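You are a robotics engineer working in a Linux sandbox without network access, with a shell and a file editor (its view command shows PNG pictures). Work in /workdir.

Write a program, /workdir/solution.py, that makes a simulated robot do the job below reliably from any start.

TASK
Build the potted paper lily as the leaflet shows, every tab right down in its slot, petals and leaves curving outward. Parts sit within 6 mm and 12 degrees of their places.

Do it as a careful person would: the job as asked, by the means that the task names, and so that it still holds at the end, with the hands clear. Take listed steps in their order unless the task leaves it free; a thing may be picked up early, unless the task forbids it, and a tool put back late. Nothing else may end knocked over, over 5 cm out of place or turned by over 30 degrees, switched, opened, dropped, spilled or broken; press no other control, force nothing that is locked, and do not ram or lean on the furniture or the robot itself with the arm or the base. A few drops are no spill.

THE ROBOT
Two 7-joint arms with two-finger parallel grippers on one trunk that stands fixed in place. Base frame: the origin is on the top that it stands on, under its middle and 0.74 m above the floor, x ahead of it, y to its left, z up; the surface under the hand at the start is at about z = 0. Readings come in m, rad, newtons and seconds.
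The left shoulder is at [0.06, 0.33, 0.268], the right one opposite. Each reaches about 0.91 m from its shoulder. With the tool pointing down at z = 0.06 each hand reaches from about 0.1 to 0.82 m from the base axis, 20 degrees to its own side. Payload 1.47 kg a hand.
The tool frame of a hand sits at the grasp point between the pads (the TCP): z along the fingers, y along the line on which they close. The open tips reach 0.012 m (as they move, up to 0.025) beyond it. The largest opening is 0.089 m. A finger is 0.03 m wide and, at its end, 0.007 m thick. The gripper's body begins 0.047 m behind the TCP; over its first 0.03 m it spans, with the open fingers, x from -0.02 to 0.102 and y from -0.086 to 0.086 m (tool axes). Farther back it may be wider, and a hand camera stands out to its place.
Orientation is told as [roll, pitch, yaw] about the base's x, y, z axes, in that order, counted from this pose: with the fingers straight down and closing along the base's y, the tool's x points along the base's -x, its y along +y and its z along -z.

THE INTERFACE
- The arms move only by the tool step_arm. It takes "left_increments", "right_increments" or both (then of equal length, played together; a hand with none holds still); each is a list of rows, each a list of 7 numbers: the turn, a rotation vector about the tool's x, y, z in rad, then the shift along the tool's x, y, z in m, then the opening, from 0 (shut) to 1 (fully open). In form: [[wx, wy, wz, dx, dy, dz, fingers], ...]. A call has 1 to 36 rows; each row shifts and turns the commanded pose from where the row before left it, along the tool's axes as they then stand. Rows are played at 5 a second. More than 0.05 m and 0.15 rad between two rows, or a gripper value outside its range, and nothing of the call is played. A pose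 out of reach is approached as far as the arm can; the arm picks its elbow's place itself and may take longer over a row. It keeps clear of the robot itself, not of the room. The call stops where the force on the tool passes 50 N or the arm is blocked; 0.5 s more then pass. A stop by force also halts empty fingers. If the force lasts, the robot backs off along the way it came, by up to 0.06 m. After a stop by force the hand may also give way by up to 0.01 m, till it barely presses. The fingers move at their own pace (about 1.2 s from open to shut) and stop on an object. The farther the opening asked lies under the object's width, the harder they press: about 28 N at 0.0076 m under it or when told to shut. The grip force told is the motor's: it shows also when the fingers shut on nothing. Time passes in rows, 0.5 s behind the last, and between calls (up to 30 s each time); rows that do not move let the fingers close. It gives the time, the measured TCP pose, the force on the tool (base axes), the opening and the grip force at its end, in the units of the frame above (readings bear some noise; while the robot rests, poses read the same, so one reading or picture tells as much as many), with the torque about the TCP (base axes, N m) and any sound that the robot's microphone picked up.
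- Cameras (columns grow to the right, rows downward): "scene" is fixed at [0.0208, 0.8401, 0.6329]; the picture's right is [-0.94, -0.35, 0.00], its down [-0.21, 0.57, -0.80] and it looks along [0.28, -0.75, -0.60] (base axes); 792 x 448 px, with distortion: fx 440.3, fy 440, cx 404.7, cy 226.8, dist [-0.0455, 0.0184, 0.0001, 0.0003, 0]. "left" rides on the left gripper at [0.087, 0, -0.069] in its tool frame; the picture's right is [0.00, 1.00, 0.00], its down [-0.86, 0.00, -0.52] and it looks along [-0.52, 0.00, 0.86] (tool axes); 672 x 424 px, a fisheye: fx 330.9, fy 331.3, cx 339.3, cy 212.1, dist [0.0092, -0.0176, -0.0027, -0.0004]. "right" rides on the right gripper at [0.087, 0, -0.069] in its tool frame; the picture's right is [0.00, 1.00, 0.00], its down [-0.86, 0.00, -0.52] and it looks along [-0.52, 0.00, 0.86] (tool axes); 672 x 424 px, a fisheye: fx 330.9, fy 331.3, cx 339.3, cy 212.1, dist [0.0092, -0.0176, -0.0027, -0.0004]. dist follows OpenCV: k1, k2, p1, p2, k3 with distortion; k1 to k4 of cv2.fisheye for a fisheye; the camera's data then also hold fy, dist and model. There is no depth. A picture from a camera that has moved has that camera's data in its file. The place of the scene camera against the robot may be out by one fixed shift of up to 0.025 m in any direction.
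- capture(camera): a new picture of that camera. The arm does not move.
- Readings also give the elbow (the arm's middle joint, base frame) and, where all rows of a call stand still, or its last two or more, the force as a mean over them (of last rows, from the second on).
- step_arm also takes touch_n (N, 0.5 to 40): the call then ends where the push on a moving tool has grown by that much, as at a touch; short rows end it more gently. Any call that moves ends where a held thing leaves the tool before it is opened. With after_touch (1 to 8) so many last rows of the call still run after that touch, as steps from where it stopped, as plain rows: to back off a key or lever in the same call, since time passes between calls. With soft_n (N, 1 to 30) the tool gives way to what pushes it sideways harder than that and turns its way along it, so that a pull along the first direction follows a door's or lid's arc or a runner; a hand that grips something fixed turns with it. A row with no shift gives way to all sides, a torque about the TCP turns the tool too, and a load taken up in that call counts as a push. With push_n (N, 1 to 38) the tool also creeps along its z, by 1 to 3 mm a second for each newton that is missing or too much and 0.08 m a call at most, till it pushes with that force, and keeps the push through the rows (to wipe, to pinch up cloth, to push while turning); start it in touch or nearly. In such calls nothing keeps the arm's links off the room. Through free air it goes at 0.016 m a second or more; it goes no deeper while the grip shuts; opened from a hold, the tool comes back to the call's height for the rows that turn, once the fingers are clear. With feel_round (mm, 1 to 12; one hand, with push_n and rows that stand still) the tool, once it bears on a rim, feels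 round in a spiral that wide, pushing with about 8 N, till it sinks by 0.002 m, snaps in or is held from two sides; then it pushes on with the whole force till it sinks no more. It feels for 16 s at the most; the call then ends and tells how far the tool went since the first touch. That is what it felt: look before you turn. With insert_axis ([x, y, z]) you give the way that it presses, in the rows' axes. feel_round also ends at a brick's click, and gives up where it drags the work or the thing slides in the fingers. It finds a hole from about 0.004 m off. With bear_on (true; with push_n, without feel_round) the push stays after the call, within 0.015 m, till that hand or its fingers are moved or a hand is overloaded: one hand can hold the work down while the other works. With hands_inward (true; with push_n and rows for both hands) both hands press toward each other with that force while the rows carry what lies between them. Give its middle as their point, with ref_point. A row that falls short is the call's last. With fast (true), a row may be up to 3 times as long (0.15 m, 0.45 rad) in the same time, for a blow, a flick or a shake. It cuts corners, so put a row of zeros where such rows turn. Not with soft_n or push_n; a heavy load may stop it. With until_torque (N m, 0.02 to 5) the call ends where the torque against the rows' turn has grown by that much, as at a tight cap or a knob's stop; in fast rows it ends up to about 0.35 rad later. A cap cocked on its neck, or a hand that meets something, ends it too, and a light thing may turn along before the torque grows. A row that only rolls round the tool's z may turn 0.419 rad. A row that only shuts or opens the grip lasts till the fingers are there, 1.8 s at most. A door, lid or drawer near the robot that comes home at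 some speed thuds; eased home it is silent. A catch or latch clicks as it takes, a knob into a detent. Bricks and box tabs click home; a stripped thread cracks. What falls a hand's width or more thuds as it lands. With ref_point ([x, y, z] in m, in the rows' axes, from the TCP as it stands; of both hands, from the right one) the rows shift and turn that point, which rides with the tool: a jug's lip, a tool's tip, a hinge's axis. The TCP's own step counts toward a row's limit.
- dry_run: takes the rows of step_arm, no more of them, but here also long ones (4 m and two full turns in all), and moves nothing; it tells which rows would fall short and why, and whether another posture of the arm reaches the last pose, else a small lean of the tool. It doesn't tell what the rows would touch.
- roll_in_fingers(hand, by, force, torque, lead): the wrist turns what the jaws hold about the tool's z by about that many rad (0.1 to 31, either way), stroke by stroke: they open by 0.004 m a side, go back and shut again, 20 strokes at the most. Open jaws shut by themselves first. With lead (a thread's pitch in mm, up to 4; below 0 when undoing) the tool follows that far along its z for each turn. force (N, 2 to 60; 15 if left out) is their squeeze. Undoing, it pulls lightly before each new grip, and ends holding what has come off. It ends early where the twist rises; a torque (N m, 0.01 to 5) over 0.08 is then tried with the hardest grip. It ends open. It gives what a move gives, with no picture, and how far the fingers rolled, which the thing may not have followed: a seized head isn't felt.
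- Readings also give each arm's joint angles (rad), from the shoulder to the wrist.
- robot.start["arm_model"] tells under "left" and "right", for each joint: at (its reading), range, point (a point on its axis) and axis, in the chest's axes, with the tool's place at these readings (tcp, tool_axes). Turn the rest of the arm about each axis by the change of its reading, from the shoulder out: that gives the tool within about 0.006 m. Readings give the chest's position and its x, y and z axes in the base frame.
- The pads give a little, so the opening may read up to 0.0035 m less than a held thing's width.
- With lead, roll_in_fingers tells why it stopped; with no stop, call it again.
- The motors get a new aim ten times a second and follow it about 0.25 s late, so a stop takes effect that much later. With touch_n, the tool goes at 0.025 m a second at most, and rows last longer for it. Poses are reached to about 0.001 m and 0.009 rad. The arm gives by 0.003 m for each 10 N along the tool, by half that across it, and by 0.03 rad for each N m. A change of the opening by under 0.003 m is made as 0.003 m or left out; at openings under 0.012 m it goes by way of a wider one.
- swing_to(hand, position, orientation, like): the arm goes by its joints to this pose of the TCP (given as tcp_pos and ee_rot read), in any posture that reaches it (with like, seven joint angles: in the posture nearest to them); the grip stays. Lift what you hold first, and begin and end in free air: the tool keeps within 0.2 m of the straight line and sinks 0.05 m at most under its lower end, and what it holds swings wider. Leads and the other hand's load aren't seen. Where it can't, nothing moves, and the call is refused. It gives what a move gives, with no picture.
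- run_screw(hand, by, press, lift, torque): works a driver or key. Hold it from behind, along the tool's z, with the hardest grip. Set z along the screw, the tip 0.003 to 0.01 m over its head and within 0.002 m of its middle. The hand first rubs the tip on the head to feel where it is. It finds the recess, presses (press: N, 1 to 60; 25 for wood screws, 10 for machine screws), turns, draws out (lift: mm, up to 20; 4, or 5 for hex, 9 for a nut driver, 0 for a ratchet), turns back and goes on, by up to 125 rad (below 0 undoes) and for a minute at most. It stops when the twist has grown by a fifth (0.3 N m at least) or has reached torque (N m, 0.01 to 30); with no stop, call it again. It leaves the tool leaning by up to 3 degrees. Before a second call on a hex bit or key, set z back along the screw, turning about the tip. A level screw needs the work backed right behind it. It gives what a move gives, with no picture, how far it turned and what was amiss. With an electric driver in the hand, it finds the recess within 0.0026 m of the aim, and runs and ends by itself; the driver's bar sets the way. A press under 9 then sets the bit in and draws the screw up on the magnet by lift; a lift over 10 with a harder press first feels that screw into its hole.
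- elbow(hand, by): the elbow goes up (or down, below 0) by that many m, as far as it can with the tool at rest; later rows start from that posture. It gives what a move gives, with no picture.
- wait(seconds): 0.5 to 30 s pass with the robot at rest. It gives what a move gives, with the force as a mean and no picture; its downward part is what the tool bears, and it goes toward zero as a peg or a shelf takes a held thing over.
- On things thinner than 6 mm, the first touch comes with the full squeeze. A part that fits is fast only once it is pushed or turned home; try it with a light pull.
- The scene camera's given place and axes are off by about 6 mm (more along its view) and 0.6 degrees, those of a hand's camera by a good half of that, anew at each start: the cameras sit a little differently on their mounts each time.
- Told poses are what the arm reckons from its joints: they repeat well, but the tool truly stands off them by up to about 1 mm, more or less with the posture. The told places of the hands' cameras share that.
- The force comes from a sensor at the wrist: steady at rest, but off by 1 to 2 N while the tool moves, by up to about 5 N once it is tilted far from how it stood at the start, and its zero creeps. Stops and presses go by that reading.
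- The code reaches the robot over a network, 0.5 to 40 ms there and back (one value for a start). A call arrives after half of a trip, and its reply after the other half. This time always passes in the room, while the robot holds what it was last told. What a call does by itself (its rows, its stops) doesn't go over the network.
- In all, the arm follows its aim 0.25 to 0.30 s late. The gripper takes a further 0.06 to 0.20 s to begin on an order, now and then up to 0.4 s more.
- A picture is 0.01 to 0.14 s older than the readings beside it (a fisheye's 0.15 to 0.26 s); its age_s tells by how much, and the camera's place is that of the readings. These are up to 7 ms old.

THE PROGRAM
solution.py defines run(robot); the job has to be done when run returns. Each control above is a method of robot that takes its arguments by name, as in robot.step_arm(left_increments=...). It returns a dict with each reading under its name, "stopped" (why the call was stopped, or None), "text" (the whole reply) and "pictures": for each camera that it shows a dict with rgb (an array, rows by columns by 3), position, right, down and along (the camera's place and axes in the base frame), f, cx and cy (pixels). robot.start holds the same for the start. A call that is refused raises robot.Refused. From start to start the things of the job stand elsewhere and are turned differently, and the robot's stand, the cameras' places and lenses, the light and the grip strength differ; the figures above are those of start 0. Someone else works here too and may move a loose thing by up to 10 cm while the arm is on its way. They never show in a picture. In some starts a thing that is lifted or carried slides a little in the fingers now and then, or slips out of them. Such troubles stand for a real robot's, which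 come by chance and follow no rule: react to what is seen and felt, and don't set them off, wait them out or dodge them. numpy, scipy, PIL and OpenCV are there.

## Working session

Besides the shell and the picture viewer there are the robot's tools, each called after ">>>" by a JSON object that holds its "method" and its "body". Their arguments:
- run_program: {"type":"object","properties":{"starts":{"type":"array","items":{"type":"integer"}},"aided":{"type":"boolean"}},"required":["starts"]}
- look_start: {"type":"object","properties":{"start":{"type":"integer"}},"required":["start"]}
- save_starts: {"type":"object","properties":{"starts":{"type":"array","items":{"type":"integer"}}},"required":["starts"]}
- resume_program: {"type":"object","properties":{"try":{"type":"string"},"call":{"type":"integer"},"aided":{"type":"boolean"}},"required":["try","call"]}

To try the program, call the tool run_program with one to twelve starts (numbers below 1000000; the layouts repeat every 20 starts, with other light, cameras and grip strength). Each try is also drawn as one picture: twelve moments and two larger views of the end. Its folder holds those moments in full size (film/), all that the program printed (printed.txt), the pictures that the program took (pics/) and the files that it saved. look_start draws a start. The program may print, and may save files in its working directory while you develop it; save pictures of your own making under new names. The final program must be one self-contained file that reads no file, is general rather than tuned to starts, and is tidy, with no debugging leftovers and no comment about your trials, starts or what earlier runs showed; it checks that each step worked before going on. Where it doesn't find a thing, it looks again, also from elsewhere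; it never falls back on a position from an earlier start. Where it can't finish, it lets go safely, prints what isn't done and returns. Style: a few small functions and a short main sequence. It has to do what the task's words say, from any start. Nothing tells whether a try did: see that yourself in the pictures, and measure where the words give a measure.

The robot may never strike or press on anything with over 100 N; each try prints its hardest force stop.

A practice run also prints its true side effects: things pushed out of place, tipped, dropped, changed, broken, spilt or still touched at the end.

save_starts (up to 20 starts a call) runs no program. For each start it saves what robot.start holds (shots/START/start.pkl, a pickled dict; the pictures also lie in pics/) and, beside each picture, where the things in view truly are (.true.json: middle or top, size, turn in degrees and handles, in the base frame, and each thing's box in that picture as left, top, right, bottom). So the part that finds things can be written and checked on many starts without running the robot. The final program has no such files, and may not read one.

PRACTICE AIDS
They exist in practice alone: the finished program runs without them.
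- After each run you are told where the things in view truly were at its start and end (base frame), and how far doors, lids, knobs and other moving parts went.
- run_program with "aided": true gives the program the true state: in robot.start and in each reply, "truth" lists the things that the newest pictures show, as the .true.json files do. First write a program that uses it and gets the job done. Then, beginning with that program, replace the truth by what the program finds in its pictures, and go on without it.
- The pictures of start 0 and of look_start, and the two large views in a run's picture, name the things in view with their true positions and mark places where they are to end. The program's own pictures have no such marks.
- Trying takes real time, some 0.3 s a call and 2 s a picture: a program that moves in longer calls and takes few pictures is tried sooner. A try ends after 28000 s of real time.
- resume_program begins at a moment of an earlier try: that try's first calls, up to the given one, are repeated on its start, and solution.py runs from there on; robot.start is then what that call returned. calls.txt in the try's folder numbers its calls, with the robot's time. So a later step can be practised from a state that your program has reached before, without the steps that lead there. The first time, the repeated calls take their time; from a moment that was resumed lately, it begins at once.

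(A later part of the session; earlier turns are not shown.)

```bash
cd /workdir && cat src/60_task.py
```

```text
# ---------------------------------------------------------------- taking parts

BACK = shift(z=-0.035)


def plan_grip(arm, part, grips, beside=None, whim=0.0):
    """The best way for an arm to close in on a part with one of these grips and to lift it, or None."""
    if not grips:
        return None
    tools = part.frame @ np.array([grip.frame for grip in grips])
    lines = np.stack([tools @ shift(z=-0.055), tools @ shift(z=-0.025), tools, shift(z=0.025) @ tools], 1)
    costs = np.array([grip.cost for grip in grips]) + rng.uniform(0, whim, len(grips))
    return arm.plan(lines, [hand_spheres(grip.wide) for grip in grips], costs, part, beside)


def holds(arm):
    return arm.load is not None and arm.width > arm.opening + 0.8 * MM


def close_in(arm, part, grips, beside=None, whim=0.0):
    """Brings the open hand before a part, and plans the grip anew for as long as its picture differs much."""
    for _ in range(3):
        plan = plan_grip(arm, part, grips, beside, whim)
        if plan is None:
            raise Setback(f"the {arm.hand} hand cannot get at the {part.kind.name}")
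        arm.jaws(grips[plan.index].wide)
        arm.go(plan)
        refit(arm.room, part, arm.stereo())
        near = [grip for grip in grips if np.less(gap(part.frame @ grip.frame, plan.line[2]), (0.015, 16)).all()]
        plan = plan_grip(arm, part, near, beside)
        if plan and np.abs(plan.posture - arm.posture).max() < 0.5:
            return near[plan.index]
    raise Setback(f"the {part.kind.name} is not seen clearly enough")


def grasp(arm, part, grips, beside=None, whim=0.0):
    grip = close_in(arm, part, grips, beside, whim)
    tool, arm.opening = part.frame @ grip.frame, grip.wide
    arm.slide(tool @ shift(z=-0.045))
    arm.slide(tool @ shift(z=-0.03))
    try:
        arm.slide(tool, 2.5 * MM, touch_n=5)
    except Setback:
        arm.slide(arm.aim @ shift(z=-1.5 * MM))
    arrived, arm.grip = gap(arm.tool, tool)[0] < 4.5 * MM, grip
    if arrived:
        arm.jaws(grip.asked)
    if not (arrived and max(grip.asked + 0.8 * MM, grip.held - 6 * MM) < arm.width < grip.held + 4 * MM):
        release(arm)
        raise Setback(f"the {arm.hand} hand missed the {part.kind.name}")
    arm.load, arm.hold = part, inv(arm.tool) @ part.frame


def pick(arm, part, grips, whim):
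    grasp(take_turn(arm), part, grips, whim=whim)
    arm.slide(shift(z=0.018) @ arm.aim, 2 * MM)
    arm.slide(shift(z=0.012) @ arm.aim)
    if not holds(arm):
        raise Setback(f"the {part.kind.name} slipped from the {arm.hand} hand")


def release(arm):
    """Opens the hand and draws it back."""
    arm.load = None
    arm.jaws(arm.grip.wide)
    arm.slide(arm.aim @ BACK, 6 * MM)


def plan_meeting(giver, taker):
    """Where in the air one hand should hold its part so that the other can take it with a final grip."""
    part, room = giver.load, giver.room
    axes = twist(np.c_[np.zeros((1500, 3)), Rotation.random(1500, random_state=rng).as_rotvec()])
    frames = twist(np.c_[rng.uniform((0.15, -0.3, 0.12), (0.45, 0.3, 0.3), (1500, 3)), np.zeros((1500, 3))]) @ axes
    tools = {giver: frames @ inv(giver.hold), taker: frames @ part.kind.final[0].frame}
    costs = sum(1 - tool[:, :3, 2] @ unit([0.25, -0.7 * arm.side, -0.7]) for arm, tool in tools.items())
    costs += 3 * frames[:, 2, 3] + 10 * np.maximum(0, 0.17 - np.linalg.norm(frames[:, :2, 3] - room.pot[:2, 3], axis=1))
    found = []
    for k in np.argsort(costs)[:60]:
        offer = giver.plan([[tools[giver][k], tools[giver][k] @ BACK]], ignore=part, margin=0.02)
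        if offer:
            beside = giver.body(offer.posture, hand_spheres(giver.grip.wide))
            taking = plan_grip(taker, Part(part.kind, frames[k]), part.kind.final, beside)
            found += [(costs[k] + offer.cost + taking.cost, offer)] if taking else []
        if len(found) == 4:
            break
    return min(found, key=lambda pair: pair[0])[1] if found else None


def hand_over(giver, taker):
    part = giver.load
    giver.go(plan_meeting(giver, taker))
    if not holds(giver):
        raise Setback(f"the {part.kind.name} slipped from the {giver.hand} hand")
    grasp(taker, part, part.kind.final, giver.body(giver.posture, hand_spheres(giver.grip.wide)))
    release(giver)
    if not holds(taker):
        raise Setback(f"the {part.kind.name} slipped from the {taker.hand} hand")
    giver.park()


def lay_down(arm):
    """Lays the held part on a free spot, if it can be on one that both arms reach."""
    part, room, hand = arm.load, arm.room, arm.hand_shape()
    count = 600
    spins = np.c_[np.zeros((count, 3)), rng.normal(0, 0.45, (count, 2)), np.zeros(count)]
    yaws = np.c_[np.zeros((count, 5)), rng.uniform(-np.pi, np.pi, count)]
    frames = twist(yaws) @ twist(spins) @ DOWN @ arm.hold
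    spots = np.c_[rng.uniform((0.13, -0.4), (0.45, 0.4), (count, 2)), np.full(count, 0.05)]
    frames[:, :3, 3] = spots - frames[:, :3, :3] @ part.kind.shape.middle
    tools = frames @ inv(arm.hold)
    spheres = carried(tools, hand)
    tools[:, 2, 3] += 0.013 - (spheres[..., 2] - spheres[..., 3]).min(1)
    heights = carried(tools @ arm.hold, part.kind.shape.middle[None])[:, 0, 2]
    footprints = carried(frames, part.kind.shape.dots[::4]) * (1, 1, 0) + (0, 0, 0.06)
    crowding = np.maximum(0, 0.05 - room.distance(footprints, part).min(1)) + np.abs(spots[:, 1]) / 10
    crowding += np.maximum(0, 0.19 - cdist(spots[:, :2], [room.pot[:2, 3], (0, 0)])).sum(1) / 2
    lines = np.stack([tools @ shift(z=-0.05), tools @ shift(z=-0.025), tools], 1)
    plan = arm.plan(lines, hand, 60 * heights + 100 * crowding, part)
    arm.go(plan)
    with contextlib.suppress(Setback):
        arm.slide(plan.line[-1], 3 * MM, touch_n=4)
    release(arm)


# ---------------------------------------------------------------- setting parts

def plan_seat(arm, seat, hold, width):
    """The best way for an arm to bring a part that it holds like this into a seat, or None."""
    stages = [stage @ inv(hold) for stage in (seat.kind.hover, shift(z=0.025), shift(z=TAB), np.eye(4))]
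    stages.insert(3, stages[3] @ BACK)
    lines = [arm.room.pot @ seat.frame @ turn("z", angle) @ stages for angle in seat.kind.turns]
    return arm.plan(lines, hand_spheres(width), ignore=arm.load)


def take_aim(arm, seat):
    """Hovers by the seat and gives the tool's pose at which the part would sit in it, both seen in one picture."""
    part, room = arm.load, arm.room
    for _ in range(3):
        plan = plan_seat(arm, seat, arm.hold, arm.grip.wide)
        if plan is None:
            raise Setback(f"the {arm.hand} hand cannot set the {seat.name} as it holds it")
        place = plan.line[-1] @ arm.hold
        if gap(arm.tool, plan.line[0])[0] < 0.06 and np.abs(plan.posture - arm.posture).max() < 0.4:
            arm.slide(plan.line[0])
        else:
            arm.go(plan)
        view, before = arm.snap(), arm.hold
        refit(room, part, [view])
        arm.hold = inv(arm.tool) @ part.frame
        if np.less(gap(before, arm.hold), (6 * MM, 6)).all():
            break
    hole = spot_hole(view, place, seat.kind is STAMEN, 4 * MM)
    if hole is None:
        raise Setback(f"the hole for the {seat.name} is not to be seen")
    return pose(hole, place[:3, :3]) @ inv(arm.hold)


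def lower(arm, seated):
    """Lowers the part in small steps; tells if it went right down before it met resistance."""
    arm.slide(shift(z=TAB + 3 * MM) @ seated, 4 * MM, still=3)
    zero, aside = arm.read("mean force"), np.zeros(2)
    for height in np.r_[np.arange(15.5, 10, -0.8), np.arange(9, 3, -1.5), np.arange(2.5, -8, -1)] * MM:
        arm.slide(shift(*aside, height) @ seated, still=3)
        force = arm.read("mean force") - zero
        if force[2] > (1 if height > 0.01 and arm.load.kind is not STAMEN else 2.5):
            return height < 3 * MM
        aside += np.clip(0.15 * force[:2] * (np.abs(force[:2]) > 0.5), -0.4, 0.4) * MM
    return False


def insert(arm, seat):
    part = arm.load
    rings = [(0, 1), (0.6, 6), (1.2, 10), (1.8, 14)]
    offsets = [turn("z", 360 * k / count) @ shift(radius * MM) for radius, count in rings for k in range(count)]
    for attempt, offset in enumerate(offsets):
        if attempt % 4 == 0:
            seated = take_aim(arm, seat)
            arm.slide(shift(z=0.025) @ seated)
        if lower(arm, shift(*offset[:3, 3]) @ seated):
            break
        arm.slide(shift(z=TAB + 3 * MM) @ shift(*offset[:3, 3]) @ seated, 3 * MM)
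        if attempt % 4 == 3:
            arm.slide(shift(z=0.025) @ seated)
    else:
        raise Setback(f"the {seat.name} does not go in")
    release(arm)
    check_seat(arm, part, seat)


def sits(room, part, seat):
    """Tells by its pose whether a part is right down in a seat."""
    local = inv(room.pot @ seat.frame) @ part.frame
    angle = min(gap(turn("z", angle), local)[1] for angle in seat.kind.turns)
    return np.linalg.norm(local[:3, 3]) < 5 * MM and local[2, 3] < 2.5 * MM and angle < 11


def check_seat(arm, part, seat):
    """Marks a part as seated once pictures from two or more sides show that it is."""
    views, place = [arm.snap()], arm.room.pot @ seat.frame
    for sides in ((-90, -60, 60, 90), (-100, -80, -45, -20), (20, 45, 80, 100)):
        with contextlib.suppress(Setback):
            views.append(look(arm, [place[:3, 3] + (0, 0, 0.03)], np.add(heading(place), sides), (40, 50, 65), 0.19))
            refit(arm.room, part, views, COLLAR)
            if sits(arm.room, part, seat):
                part.seat = seat
                return
    raise Setback(f"the {seat.name} does not sit right")


# ---------------------------------------------------------------- the job

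def cost_of(plan):
    return 1000 if plan is None else plan.cost


def fetchings(arms, part):
    """For each arm, the cheapest way to get the part into its hand: its cost, the arm that picks, and the grips."""
    kind, ways = part.kind, {arm: [] for arm in arms}
    for grips in (kind.final, kind.passing, kind.others):
        for picker in arms:
            cost = cost_of(plan_grip(picker, part, grips))
            ways[picker].append((cost + (0 if grips is kind.final else 12), picker, grips))
            ways[picker.other].append((cost + (4 if grips is kind.passing else 12), picker, grips))
        if all(min(way[0] for way in ways[arm]) < 12 for arm in arms):
            break
    return {arm: min(ways[arm], key=lambda way: way[0]) for arm in arms}


def choose(arms, room, seat):
    """The part and the arm for a seat, chosen so that the later seats can be served too, and how to fetch the part."""
    parts = [part for part in room.parts if part.kind is seat.kind and not part.seat]
    if not parts:
        raise Setback(f"no {seat.kind.name} is to be seen")
    seats = [later for later in SEATS[SEATS.index(seat):] if later.kind is seat.kind][:len(parts)]
    grip, ways = seat.kind.final[0], [fetchings(arms, part) for part in parts]
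    setting = np.array([[cost_of(plan_seat(arm, later, inv(grip.frame), grip.wide)) for arm in arms] for later in seats])
    known = room.parts
    room.parts = known + [Part(later.kind, room.pot @ later.frame) for later in seats[:-1]]
    hindered = [fetchings(arms, part) for part in parts] if len(seats) > 1 else ways
    room.parts = known
    now, last = (np.array([[way[arm][0] for arm in arms] for way in each]) for each in (ways, hindered))
    costs = setting[:, None] + now + np.linspace(0, 1, len(seats))[:, None, None] ** 0.5 * np.clip(last - now, 0, 30)
    index = linear_sum_assignment(costs.min(2))[1][0]
    arm = arms[costs[0, index].argmin()]
    return parts[index], arm, *ways[index][arm][1:]


def persist(tries, step, *arguments):
    """Takes a step anew after each setback, and gives what it gives."""
    for _ in range(tries - 1):
        try:
            return step(*arguments)
        except Setback as setback:
            print(f"Trying again: {setback}")
    return step(*arguments)


def free_hands(arms):
    """Lays down what the hands hold and takes them out of the way."""
    for arm in sorted(arms, key=holds):
        if holds(arm):
            persist(4, lay_down, arm)
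        arm.load = None
        with contextlib.suppress(Setback):
            persist(2, arm.park)


def fill(arms, room, seat, attempts):
    """One attempt to fill a seat; later ones begin by looking at everything anew."""
    attempt = next(attempts)
    if attempt:
        free_hands(arms)
        survey(arms, room)
    part, setter, picker, grips = choose(arms, room, seat)
    pick(picker, part, grips, 0.4 * attempt)
    if picker is not setter and grips is part.kind.passing:
        hand_over(picker, setter)
    elif picker is not setter or grips is not part.kind.final:
        raise Setback(f"the {part.kind.name} has to be laid where it can be taken better")
    insert(setter, seat)


def inspect(arms, room):
    """Looks at the flower from all round, and frees the seats in which a part no longer sits."""
    views, head = [], room.pot[:3, 3] + (0, 0, HEAD_HEIGHT)
    for arm in arms:
        for azimuth in (45, 135):
            with contextlib.suppress(Setback):
                views.append(look(take_turn(arm), [head], arm.side * np.add(azimuth, (-20, 0, 20)), (40, 50, 60), 0.26))
    for part in room.parts:
        with contextlib.suppress(Setback):
            refit(room, part, views, COLLAR)
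        if part.lost or not sits(room, part, part.seat):
            part.seat = None


def empty_seats(room):
    return [seat for seat in SEATS if all(part.seat is not seat for part in room.parts)]


def run(robot):
    room, readings = Room(), dict(robot.start)
    arms = left, right = [Arm(robot, readings, room, hand) for hand in HANDS]
    left.other, right.other = right, left
    try:
        survey(arms, room, persist(3, get_bearings, arms, room))
        for first in (0, 1):
            for seat in empty_seats(room):
                persist(10, fill, arms, room, seat, itertools.count(first))
            inspect(arms, room)
            if not empty_seats(room):
                break
    except Setback as setback:
        print(f"Giving up: {setback}")
    with contextlib.suppress(Setback):
        free_hands(arms)
    missing = ", ".join(seat.name for seat in empty_seats(room))
    print(f"Not done: {missing}" if missing else "The lily is built.")
```

```bash
cd /workdir && cat src/30_arm.py src/40_motion.py
```

```text
# ---------------------------------------------------------------- the robot's body

def beads(a, b, count, radius):
    return np.c_[np.linspace(a, b, count), np.full(count, radius)]


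@functools.cache
def hand_spheres(width):
    """Spheres (x, y, z, radius) that cover a gripper and its camera, in the tool frame."""
    y, z = width / 2, finger_tip(width)
    finger = [beads((-0.0115, y + 0.0035, z - back), (0.0115, y + 0.0035, z - back), 5, 0.0036)
              for back in (0.0035, 0.009, 0.015)]
    finger += [beads((-0.015, y + side, z), (0.015, y + side, z), 3, 0) for side in (0, 0.007)]
    finger += [beads((-0.010, y + 0.006, z - back), (0.010, y + 0.006, z - back), 3, 0.006)
               for back in (0.023, 0.033)]
    finger += [beads((x, y + 0.011, z - 0.046), (x, y + 0.030, z - 0.063), 3, 0.009) for x in (-0.008, 0.008)]
    finger += [beads((0, y + 0.032, z - 0.065), (0, 0.04, -0.091), 4, 0.013)]
    finger = np.vstack(finger)
    body = [beads((0, -0.034, -0.068), (0, 0.034, -0.068), 5, 0.023),
            beads((0, -0.022, -0.092), (0, 0.022, -0.092), 3, 0.032),
            beads((0, 0, -0.12), (0, 0, -0.18), 3, 0.046),
            beads((-0.032, 0, -0.09), (-0.035, 0, -0.115), 2, 0.023),
            beads((0.04, 0, -0.115), (0.075, 0, -0.093), 3, 0.013),
            beads((0.092, 0, -0.078), (0.092, 0, -0.078), 1, 0.022)]
    return np.vstack([finger, finger * [1, -1, 1, 1]] + body)


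def carried(frames, spheres):
    """The points or spheres as each of these frames carries them."""
    centres = spheres[:, :3] @ frames[..., :3, :3].swapaxes(-1, -2) + frames[..., None, :3, 3]
    return np.concatenate([centres, np.broadcast_to(spheres, centres.shape[:-1] + spheres.shape[1:])[..., 3:]], -1)


def sphere_gap(many, others):
    """For each set of spheres, its least distance to the others."""
    flat = many.reshape(-1, 4)
    gaps = (cdist(flat[:, :3], others[:, :3]) - others[:, 3]).min(1) - flat[:, 3]
    return gaps.reshape(many.shape[:-1]).min(-1)


POLE = np.vstack([beads((0, 0, 0.02), (0, 0, 0.07), 2, 0.05), beads((0.03, 0, 0.1), (-0.1, 0, 0.1), 5, 0.04),
                  beads((-0.03, 0, 0.12), (-0.17, 0, 0.75), 16, 0.045), [(-0.15, 0, 0.85, 0.09)]])


class Chain:
    """The kinematics of one arm; postures come in arrays of shape (n, 7)."""

    def __init__(self, start, hand):
        model = start["arm_model"][hand]
        chest = pose(start["chest position"], np.array(start["chest axes"]).T)
        self.zero = np.array(model["at"])
        self.low, self.high = np.array(model["range"]).T
        self.points = apply(chest, model["point"])
        self.axes = unit(np.array(model["axis"]) @ chest[:3, :3].T)
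        tool_axes = Rotation.from_matrix(np.array(model["tool_axes"]).T).as_matrix()
        self.tool = chest @ pose(model["tcp"], tool_axes)
        p, a = self.points, self.axes
        self.column = np.vstack([[*p[0, :2], 0, 0.068], beads(p[0] * [1, 1, 0.12], p[0] * [1, 1, 0.75], 8, 0.053)])
        bend = p[4] - a[4] * ((p[4] - p[3]) @ a[4] - 0.04)
        upper = [beads(p[1] - 0.05 * a[1], p[1] + 0.05 * a[1], 3, 0.056), beads(p[1], p[2], 6, 0.058)[1:]]
        fore = [beads(p[3] - 0.05 * a[3], p[3] + 0.05 * a[3], 3, 0.052), beads(bend, p[4], 6, 0.054)[:-1]]
        wrist = [beads(p[5] - 0.045 * a[5], p[5] + 0.045 * a[5], 3, 0.046),
                 beads(*apply(self.tool, [(0, 0, -0.21), (0, 0, -0.26)]), 2, 0.044)]
        self.links = {1: np.vstack(upper), 3: np.vstack(fore), 5: np.vstack(wrist)}

    def motions(self, q):
        """How each link has moved from where the model tells it."""
        spins = Rotation.from_rotvec(((q - self.zero)[..., None] * self.axes).reshape(-1, 3)).as_matrix()
        steps = np.tile(np.eye(4), (len(q), 7, 1, 1))
        steps[..., :3, :3] = spins.reshape(-1, 7, 3, 3)
        steps[..., :3, 3] = self.points - (steps[..., :3, :3] @ self.points[..., None])[..., 0]
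        for joint in range(1, 7):
            steps[:, joint] = steps[:, joint - 1] @ steps[:, joint]
        return steps

    def tool_pose(self, q):
        return self.motions(np.atleast_2d(q))[:, 6] @ self.tool

    def spheres(self, q):
        motions = self.motions(q)
        return np.concatenate([carried(motions[:, joint], spheres) for joint, spheres in self.links.items()], 1)

    def strain(self, q):
        """How awkward postures are (a leaning elbow, a flipped wrist, joints near their ends), and the slope of that."""
        over = q - np.clip(q, self.low + 2 * SPARE, self.high - 2 * SPARE)
        weights = np.array([0.15, 0.15, 0.5, 0, 0.05, 0, 0])
        folded = 5 * np.maximum(q[..., 3] - 2.5, 0) ** 2 + 3 * ramp(q[..., 5], 0.5, 0.1)
        return (weights * q ** 2 + 12 * over ** 2).sum(-1) + folded, weights * q + 12 * over

    def solve(self, targets, q, relax=0.25, rounds=45):
        """Postures, sought from q on, that put the tool at the targets, and which of them do."""
        q = np.array(q, float)
        for count in range(rounds):
            motions = self.motions(q)
            tool = motions[:, 6] @ self.tool
            miss = np.c_[targets[:, :3, 3] - tool[:, :3, 3],
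                         0.3 * Rotation.from_matrix(targets[:, :3, :3] @ tool[:, :3, :3].swapaxes(1, 2)).as_rotvec()]
            axes = (motions[..., :3, :3] @ self.axes[..., None])[..., 0]
            points = (motions[..., :3, :3] @ self.points[..., None])[..., 0] + motions[..., :3, 3]
            slopes = np.concatenate([np.cross(axes, tool[:, None, :3, 3] - points), 0.3 * axes], 2)
            ease = -np.clip(relax * self.strain(q)[1], -0.2, 0.2) * (count < rounds - 6)
            wanted = miss - np.einsum("nji,nj->ni", slopes, ease)
            damping = (0.05 * (miss ** 2).sum(1) + 1e-5)[:, None, None] * np.eye(6)
            step = ease + (slopes @ np.linalg.solve(slopes.swapaxes(1, 2) @ slopes + damping, wanted[..., None]))[..., 0]
            q += step / np.maximum(1, np.abs(step).max(1, keepdims=True) / 0.6)
            q = (q + np.pi) % (2 * np.pi) - np.pi
        return q, np.linalg.norm(miss, axis=1) < 0.3 * MM


# ---------------------------------------------------------------- moving among things

def box(centre, half):
    return shift(*centre), np.array(half)


BOARD = [box((0.045, 0, 0), (0.15, 0.37, 0.008)),
         *(box((-0.055, y, 0), (0.015, 0.095, 0.024)) for y in (0.23, -0.23)),
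         *(box((0.095, y, 0), (0.02, 0.02, 0.024)) for y in (0.17, -0.15))]
OUT_OF_BOUNDS = [(shift(0.222, -0.02) @ turn("y", 24) @ shift(0.15, 0, 0.145), np.array([0.15, 0.3, 0.15])),
                 box((0.92, 0, 0), (0.5, 2, 2)), box((0, -1.22, 0), (2, 0.5, 2))]
POT = Shape([rod((9, 56, 56, 71), (42, 53, 56, 56), ORANGE, sides=24), rod((71, 95, 104, 121), (8, 8, 26, 26), GREEN)])


@dataclass(eq=False)
class Part:
    kind: Kind
    frame: np.ndarray
    seat: Seat = None
    lost: bool = False

    @property
    def middle(self):
        return apply(self.frame, self.kind.shape.middle)


class Room:
    """What is known of the table: the board, the pot, the parts, and the space to stay out of.

    While the parts are not known, all that is lower than the floor is taken to be in the way.
    """

    def __init__(self):
        self.board = self.pot = None
        self.parts = []
        self.floor = 0.1

    def distance(self, points, ignore=None):
        """How far points are from everything but one part."""
        flat = x, y, z = np.vstack([*points.reshape(-1, 3).T])
        if self.board is None:
            return np.min([z - 0.16, np.maximum(z - 0.27, 0.52 - x), 0.68 - x, 0.55 + y], 0).reshape(points.shape[:-1])
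        boxes = [(inv(self.board @ frame), half) for frame, half in BOARD + OUT_OF_BOUNDS]
        beyond = [np.abs(into[:3, :3] @ flat + into[:3, 3:]) - half[:, None] for into, half in boxes]
        radial = np.hypot(x - self.pot[0, 3], y - self.pot[1, 3])
        beyond += [np.array([radial - radius, np.abs(z - height) - half])
                   for radius, height, half in ((0.056, 0, 0.071), (0.009, 0.09, 0.02), (0.026, 0.108, 0.013))]
        gaps = np.min([z, *(np.linalg.norm(np.maximum(b, 0), axis=0) + np.minimum(b.max(0), 0) for b in beyond)], 0)
        for part in self.parts:
            near = np.linalg.norm(flat - part.middle[:, None], axis=0) < np.minimum(gaps, 0.09) + 0.065
            if part is not ignore and near.any():
                gaps[near] = np.minimum(gaps[near], part.kind.shape.tree.query(apply(inv(part.frame), flat.T[near]))[0])
        return gaps.reshape(points.shape[:-1])

    def clearance(self, spheres, ignore=None):
        gaps = np.minimum(self.distance(spheres[..., :3], ignore), spheres[..., 2] - self.floor)
        return (gaps - spheres[..., 3]).min(-1)


REACH = np.array([0.5, 0.5, 0.35, 0.4, 0.25, 0.3, 0.12])
SPARE = np.array([0.3, 0.2, 0.3, 0.1, 0.3, 0.2, 0.3])
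ELBOW_BACK = -0.125


@dataclass
class Plan:
    """The posture from which an arm follows one of the lines offered to it."""
    cost: float
    index: int
    posture: np.ndarray
    line: np.ndarray


class Arm:
    """One arm with its gripper, its camera and the part that it holds."""

    def __init__(self, robot, readings, room, hand):
        self.robot, self.readings, self.room, self.hand = robot, readings, room, hand
        self.chain = Chain(robot.start, hand)
        self.side = 1 if hand == "left" else -1
        self.aim, self.opening, self.rest = self.tool, self.width, self.posture
        self.mount, self.refused = np.eye(4), np.zeros((0, 7))
        self.other = self.load = self.hold = self.grip = None

    def read(self, name):
        return np.array(self.readings[f"{self.hand}_{name}"])

    @property
    def width(self):
        return float(self.read("width"))

    @property
    def posture(self):
        return self.read("joint angles")

    @property
    def tool(self):
        return pose(self.read("tcp_pos"), Rotation.from_euler("xyz", self.read("ee_rot")).as_matrix()) @ DOWN

    def call(self, control, **arguments):
        try:
            reply = getattr(self.robot, control)(**arguments)
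        except self.robot.Refused as refusal:
            raise Refusal(f"{control} was refused: {refusal}") from refusal
        self.readings.update(reply)
        if self.load:
            self.load.frame = self.tool @ self.hold
        if reply.get("stopped"):
            self.aim = self.tool
            raise Setback(f"the {self.hand} arm {reply['stopped']}")
        return reply

    def hand_shape(self, width=None, kind=None, hold=None):
        """Spheres over the hand and over a part in it, in the tool frame; by default as they are now."""
        if width is None:
            width = max(self.opening, self.width)
            kind, hold = self.load and self.load.kind, self.hold
        cloud = apply(hold, kind.shape.cloud[::5]) if kind else np.zeros((0, 3))
        return np.vstack([hand_spheres(width), np.c_[cloud, np.full(len(cloud), MM)]])

    def body(self, posture, hand=None):
        posture = posture[None]
        hand = carried(self.chain.tool_pose(posture), self.hand_shape() if hand is None else hand)
        return np.vstack([self.chain.column, self.chain.spheres(posture)[0], hand[0]])

    def clearance(self, postures, hand, beside, ignore=None):
        """The least gaps in each posture: to the room, and to the robot's body with the spheres beside it."""
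        links, hand = self.chain.spheres(postures), carried(self.chain.tool_pose(postures), hand)
        outer = np.concatenate([links[:, 8:], hand], 1)
        folds = [np.linalg.norm(a[:, :, None, :3] - b[:, None, :, :3], axis=-1) - a[:, :, None, 3] - b[:, None, :, 3]
                 for a, b in ((outer[:, 8:], links[:, :8]), (hand[:, -1:], links[:, 8:16]))]
        to_room = np.minimum(self.room.clearance(hand, ignore), self.room.clearance(links) - 0.012)
        to_body = np.min([sphere_gap(outer, np.vstack([POLE, beside, self.chain.column])),
                          sphere_gap(links[:, :8], np.vstack([POLE, beside])), links[:, 9, 0] - ELBOW_BACK,
                          *(fold.min((1, 2)) for fold in folds)], 0)
        return np.c_[to_room, to_body]

    def seeds(self, targets, count):
        """Postures from which to seek each target: the present one and others at random."""
        way = targets[:, :2, 3] - 0.2 * targets[:, :2, 2] - self.chain.points[0, :2]
        seeds = rng.normal((0, -0.2, 0, 1.8, 0, 1.1, 0), (0.3, 0.3, 0.4, 0.4, 1.2, 0.4, 1.7), (len(targets), count, 7))
        seeds[:, 1::4, 3:6] += (0.9, np.pi, -1.6)
        seeds[..., 0] -= np.arctan2(way[:, 1], way[:, 0])[:, None]
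        seeds[:, 0] = self.posture
        return seeds.reshape(-1, 7)

    def plan(self, lines, hand=None, costs=0.0, ignore=None, beside=None, margin=MM):
        """The best way to follow one of these lines of tool poses, or None. Hands may differ from line to line."""
        lines = np.array(lines).reshape(len(lines), -1, 4, 4)
        hand = self.hand_shape() if hand is None else np.array(hand)
        hands = np.broadcast_to(hand, (len(lines), *hand.shape[-2:]))
        beside = self.other.body(self.other.rest, hand_spheres(0.06)) if beside is None else beside
        spheres = np.array([carried(*pair) for pair in zip(lines, hands)])
        gaps = self.room.clearance(spheres, ignore)
        costs = costs + 0.003 / np.maximum(gaps.min(1), 1e-4)
        fit = np.flatnonzero((gaps.min(1) > margin) & (gaps[:, 0] > 5 * MM))
        fit = fit[np.argsort(costs[fit])]
        best = None
        for batch in np.array_split(fit, range(40, len(fit), 40))[:6] if len(fit) else []:
            if best and best.cost < costs[batch[0]] + 2.5:
                break
            count = max(8, 60 // len(batch))
            chosen = np.repeat(batch, count)
            q, good = self.chain.solve(lines[chosen, 0], self.seeds(lines[batch, 0], count))
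            track = [q]
            for step in range(1, lines.shape[1]):
                q, reached = self.chain.solve(lines[chosen, step], q, 0, 6)
                good &= reached & (np.abs(q - track[-1]).max(1) < 0.5)
                track.append(q)
            track = np.stack(track, 1)
            good &= (np.minimum(track - self.chain.low, self.chain.high - track) > SPARE).all((1, 2))
            total = costs[chosen] + self.chain.strain(track)[0].max(1) + 0.03 * ((track[:, 0] - self.posture) ** 2).sum(1)
            total += 8 * (cdist(track[:, 0], self.refused) < 0.5).sum(1)
            for k in np.flatnonzero(good)[np.argsort(total[good])][:60]:
                if best and best.cost < total[k]:
                    break
                gaps = self.clearance(track[k], hands[chosen[k]], beside, ignore).min(0)
                cost = total[k] + 6 * ramp(gaps[1], 0.03, 0)
                if (gaps > (margin, 3 * MM)).all() and (best is None or cost < best.cost):
                    best = Plan(cost, chosen[k], track[k, 0], lines[chosen[k]])
        return best

    def stray(self, posture):
        """A posture near this one, likely with the tool higher up, or one on the way to the arm's rest."""
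        if rng.random() < 0.35:
            posture = posture + rng.random() * (self.rest - posture) + rng.normal(0, 0.3, 7)
        else:
            tool, size = self.chain.tool_pose(posture), rng.uniform(0.01, 0.1)
            target = shift(*rng.normal((0, 0, size), 0.7 * size)) @ tool @ shift(z=-0.4 * size)
            posture = self.chain.solve(target, posture[None], 0, 4)[0][0]
        return np.clip(posture, self.chain.low + 0.08, self.chain.high - 0.08)

    def route(self, goal, detour):
        """Postures by way of which the arm gets to the goal in straight moves of its joints."""
        hand, beside = self.hand_shape(), self.other.body(self.other.posture)
        ends = np.array([self.posture, goal])
        at_ends = self.clearance(ends, hand, beside, self.load)

        def advance(a, b):
            """The last free posture on the way from a to b, or None. Near the ends, smaller gaps will do."""
            postures = np.linspace(a, b, int(np.linalg.norm((a - b) * REACH) / 0.012) + 3)[1:]
            wanted = (at_ends - 0.3 * np.abs(at_ends) - MM + 1.5 * margin * cdist(postures, ends)[..., None]).min(1)
            free = (self.clearance(postures, hand, beside, self.load) > np.minimum(wanted, (margin, 1.6 * margin))).all(1)
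            return b if free.all() else postures[free.argmin() // 2] if free[:2].all() else None

        def grow(tree, target):
            """Extends the nearest path of a tree toward the target, and gives the new path or None."""
            path = min(tree, key=lambda path: np.linalg.norm((path[-1] - target) * REACH))
            reached = advance(path[-1], target)
            tree += [] if reached is None else [path + [reached]]
            return None if reached is None else tree[-1]

        for margin in (0.025, 0.014, 0.007):
            if not detour and advance(ends[0], goal) is goal:
                return [goal]
            trees = [[[end]] for end in ends]
            for count in range(150):
                tree, opposite = trees[count % 2], trees[1 - count % 2]
                first = grow(tree, self.stray(tree[rng.integers(len(tree))][-1]))
                second = first and grow(opposite, first[-1])
                if second and second[-1] is first[-1]:
                    path = (first + second[-2::-1])[::-1 if count % 2 else 1]
                    way = [0]
                    while way[-1] < len(path) - 1:
                        way.append(next(k for k in range(len(path) - 1 - (len(way) == 1), way[-1], -1)
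                                        if k == way[-1] + 1 or advance(path[way[-1]], path[k]) is path[k]))
                    return [path[k] for k in way[1:]]
        raise Setback(f"the {self.hand} arm finds no free way")

    def swing(self, goal, target=None):
        """Goes to a posture through free air, in hops so short that the robot takes the way that was checked."""
        for detour in range(4):
            with contextlib.suppress(Refusal):
                for via in self.route(goal, detour):
                    count = int(np.abs((via - self.posture) * (1, 1, 1, 1, 0.7, 0.7, 0.35)).max() / 0.9) + 1
                    for posture in np.linspace(self.posture, via, count + 1)[1:]:
                        self.hop(posture, target if np.allclose(posture, goal) else None)
                return
        self.refused = np.vstack([self.refused, goal])
        raise Setback(f"the {self.hand} arm is refused every way")

    def hop(self, posture, target=None, halvings=2):
        """One straight move of the joints. If the robot refuses it, it is made in halves, and at last in rows."""
        target = self.chain.tool_pose(posture)[0] if target is None else target
        angles = Rotation.from_matrix((target @ inv(DOWN))[:3, :3]).as_euler("xyz")
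        try:
            self.call("swing_to", hand=self.hand, position=target[:3, 3].tolist(), orientation=angles.tolist(),
                      like=posture.tolist())
        except Refusal:
            if halvings:
                self.hop((self.posture + posture) / 2, None, halvings - 1)
                self.hop(posture, target, halvings - 1)
            else:
                self.slide(target, touch_n=10)
        self.aim = target
        if np.abs(posture - self.posture).max() > 0.5 or gap(self.tool, target)[0] > 0.01:
            self.aim = self.tool
            raise Refusal(f"the {self.hand} arm went astray")

    def go(self, plan):
        if plan is None:
            raise Setback(f"the {self.hand} arm cannot get there")
        self.swing(plan.posture, plan.line[0])

    def slide(self, target, pace=0.012, still=0, **guard):
        """Moves the tool in a straight line, by this much a row."""
        shifted, turned = target[:3, 3] - self.aim[:3, 3], untwist(inv(self.aim) @ target)[3:]
        count = int(np.clip(max(np.linalg.norm(shifted) / pace, np.linalg.norm(turned) / 0.08) + 1, 1, 32))
        axes = (self.aim @ twist(np.outer(np.arange(count) / count, np.r_[0, 0, 0, turned])))[:, :3, :3]
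        rows = [[*turned / count, *shifted @ a / count] for a in axes] + [[0] * 6] * still
        self.aim = target
        self.play(rows, **guard)

    def play(self, rows, **guard):
        rows = [[*map(float, row), float(min(1, self.opening / 0.089))] for row in rows]
        self.call("step_arm", **{f"{self.hand}_increments": rows}, **guard)

    def jaws(self, width):
        self.opening = width
        self.play([[0] * 6])

    def park(self):
        if np.abs(self.posture - self.rest).max() > 0.1:
            self.swing(self.rest)

    def snap(self):
        """A picture, with the robot's own body marked as hiding what lies behind it."""
        self.call("wait", seconds=0.5)
        view = View(self.call("capture", camera=self.hand)["pictures"][self.hand], self.mount)
        own = carried(self.tool, hand_spheres(self.width))[:-7]
        view.hide_spheres(np.vstack([own, self.chain.column, POLE[:10],
                                     self.other.body(self.other.posture, hand_spheres(self.other.width))]))
        return view

    def stereo(self):
        """A picture from here, and another from a little aside if there is room for that."""
        views, here = [self.snap()], self.aim
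        targets = here @ np.array([shift(0, 0.03, -0.012), shift(0, -0.03, -0.012), shift(-0.02, 0, -0.025), shift(z=-0.03)])
        postures, reached = self.chain.solve(targets, np.tile(self.posture, (len(targets), 1)), 0, 8)
        gaps = self.clearance(postures, self.hand_shape(), self.other.body(self.other.posture)).min(1)
        for target in targets[reached & (gaps > 0.012) & (np.abs(postures - self.posture).max(1) < 0.25)][:1]:
            self.slide(target)
            views.append(self.snap())
            self.slide(here)
        return views


def sight(target, azimuth, elevation, distance, roll=0):
    """The tool pose from which the hand's camera looks at a point, the fingers above it if it is not rolled."""
    eye = shift(*target) @ turn("z", azimuth) @ turn("y", -elevation) @ shift(distance)
    return eye @ turn("y", -90) @ turn("z", roll - 90) @ inv(CAMERA)
```

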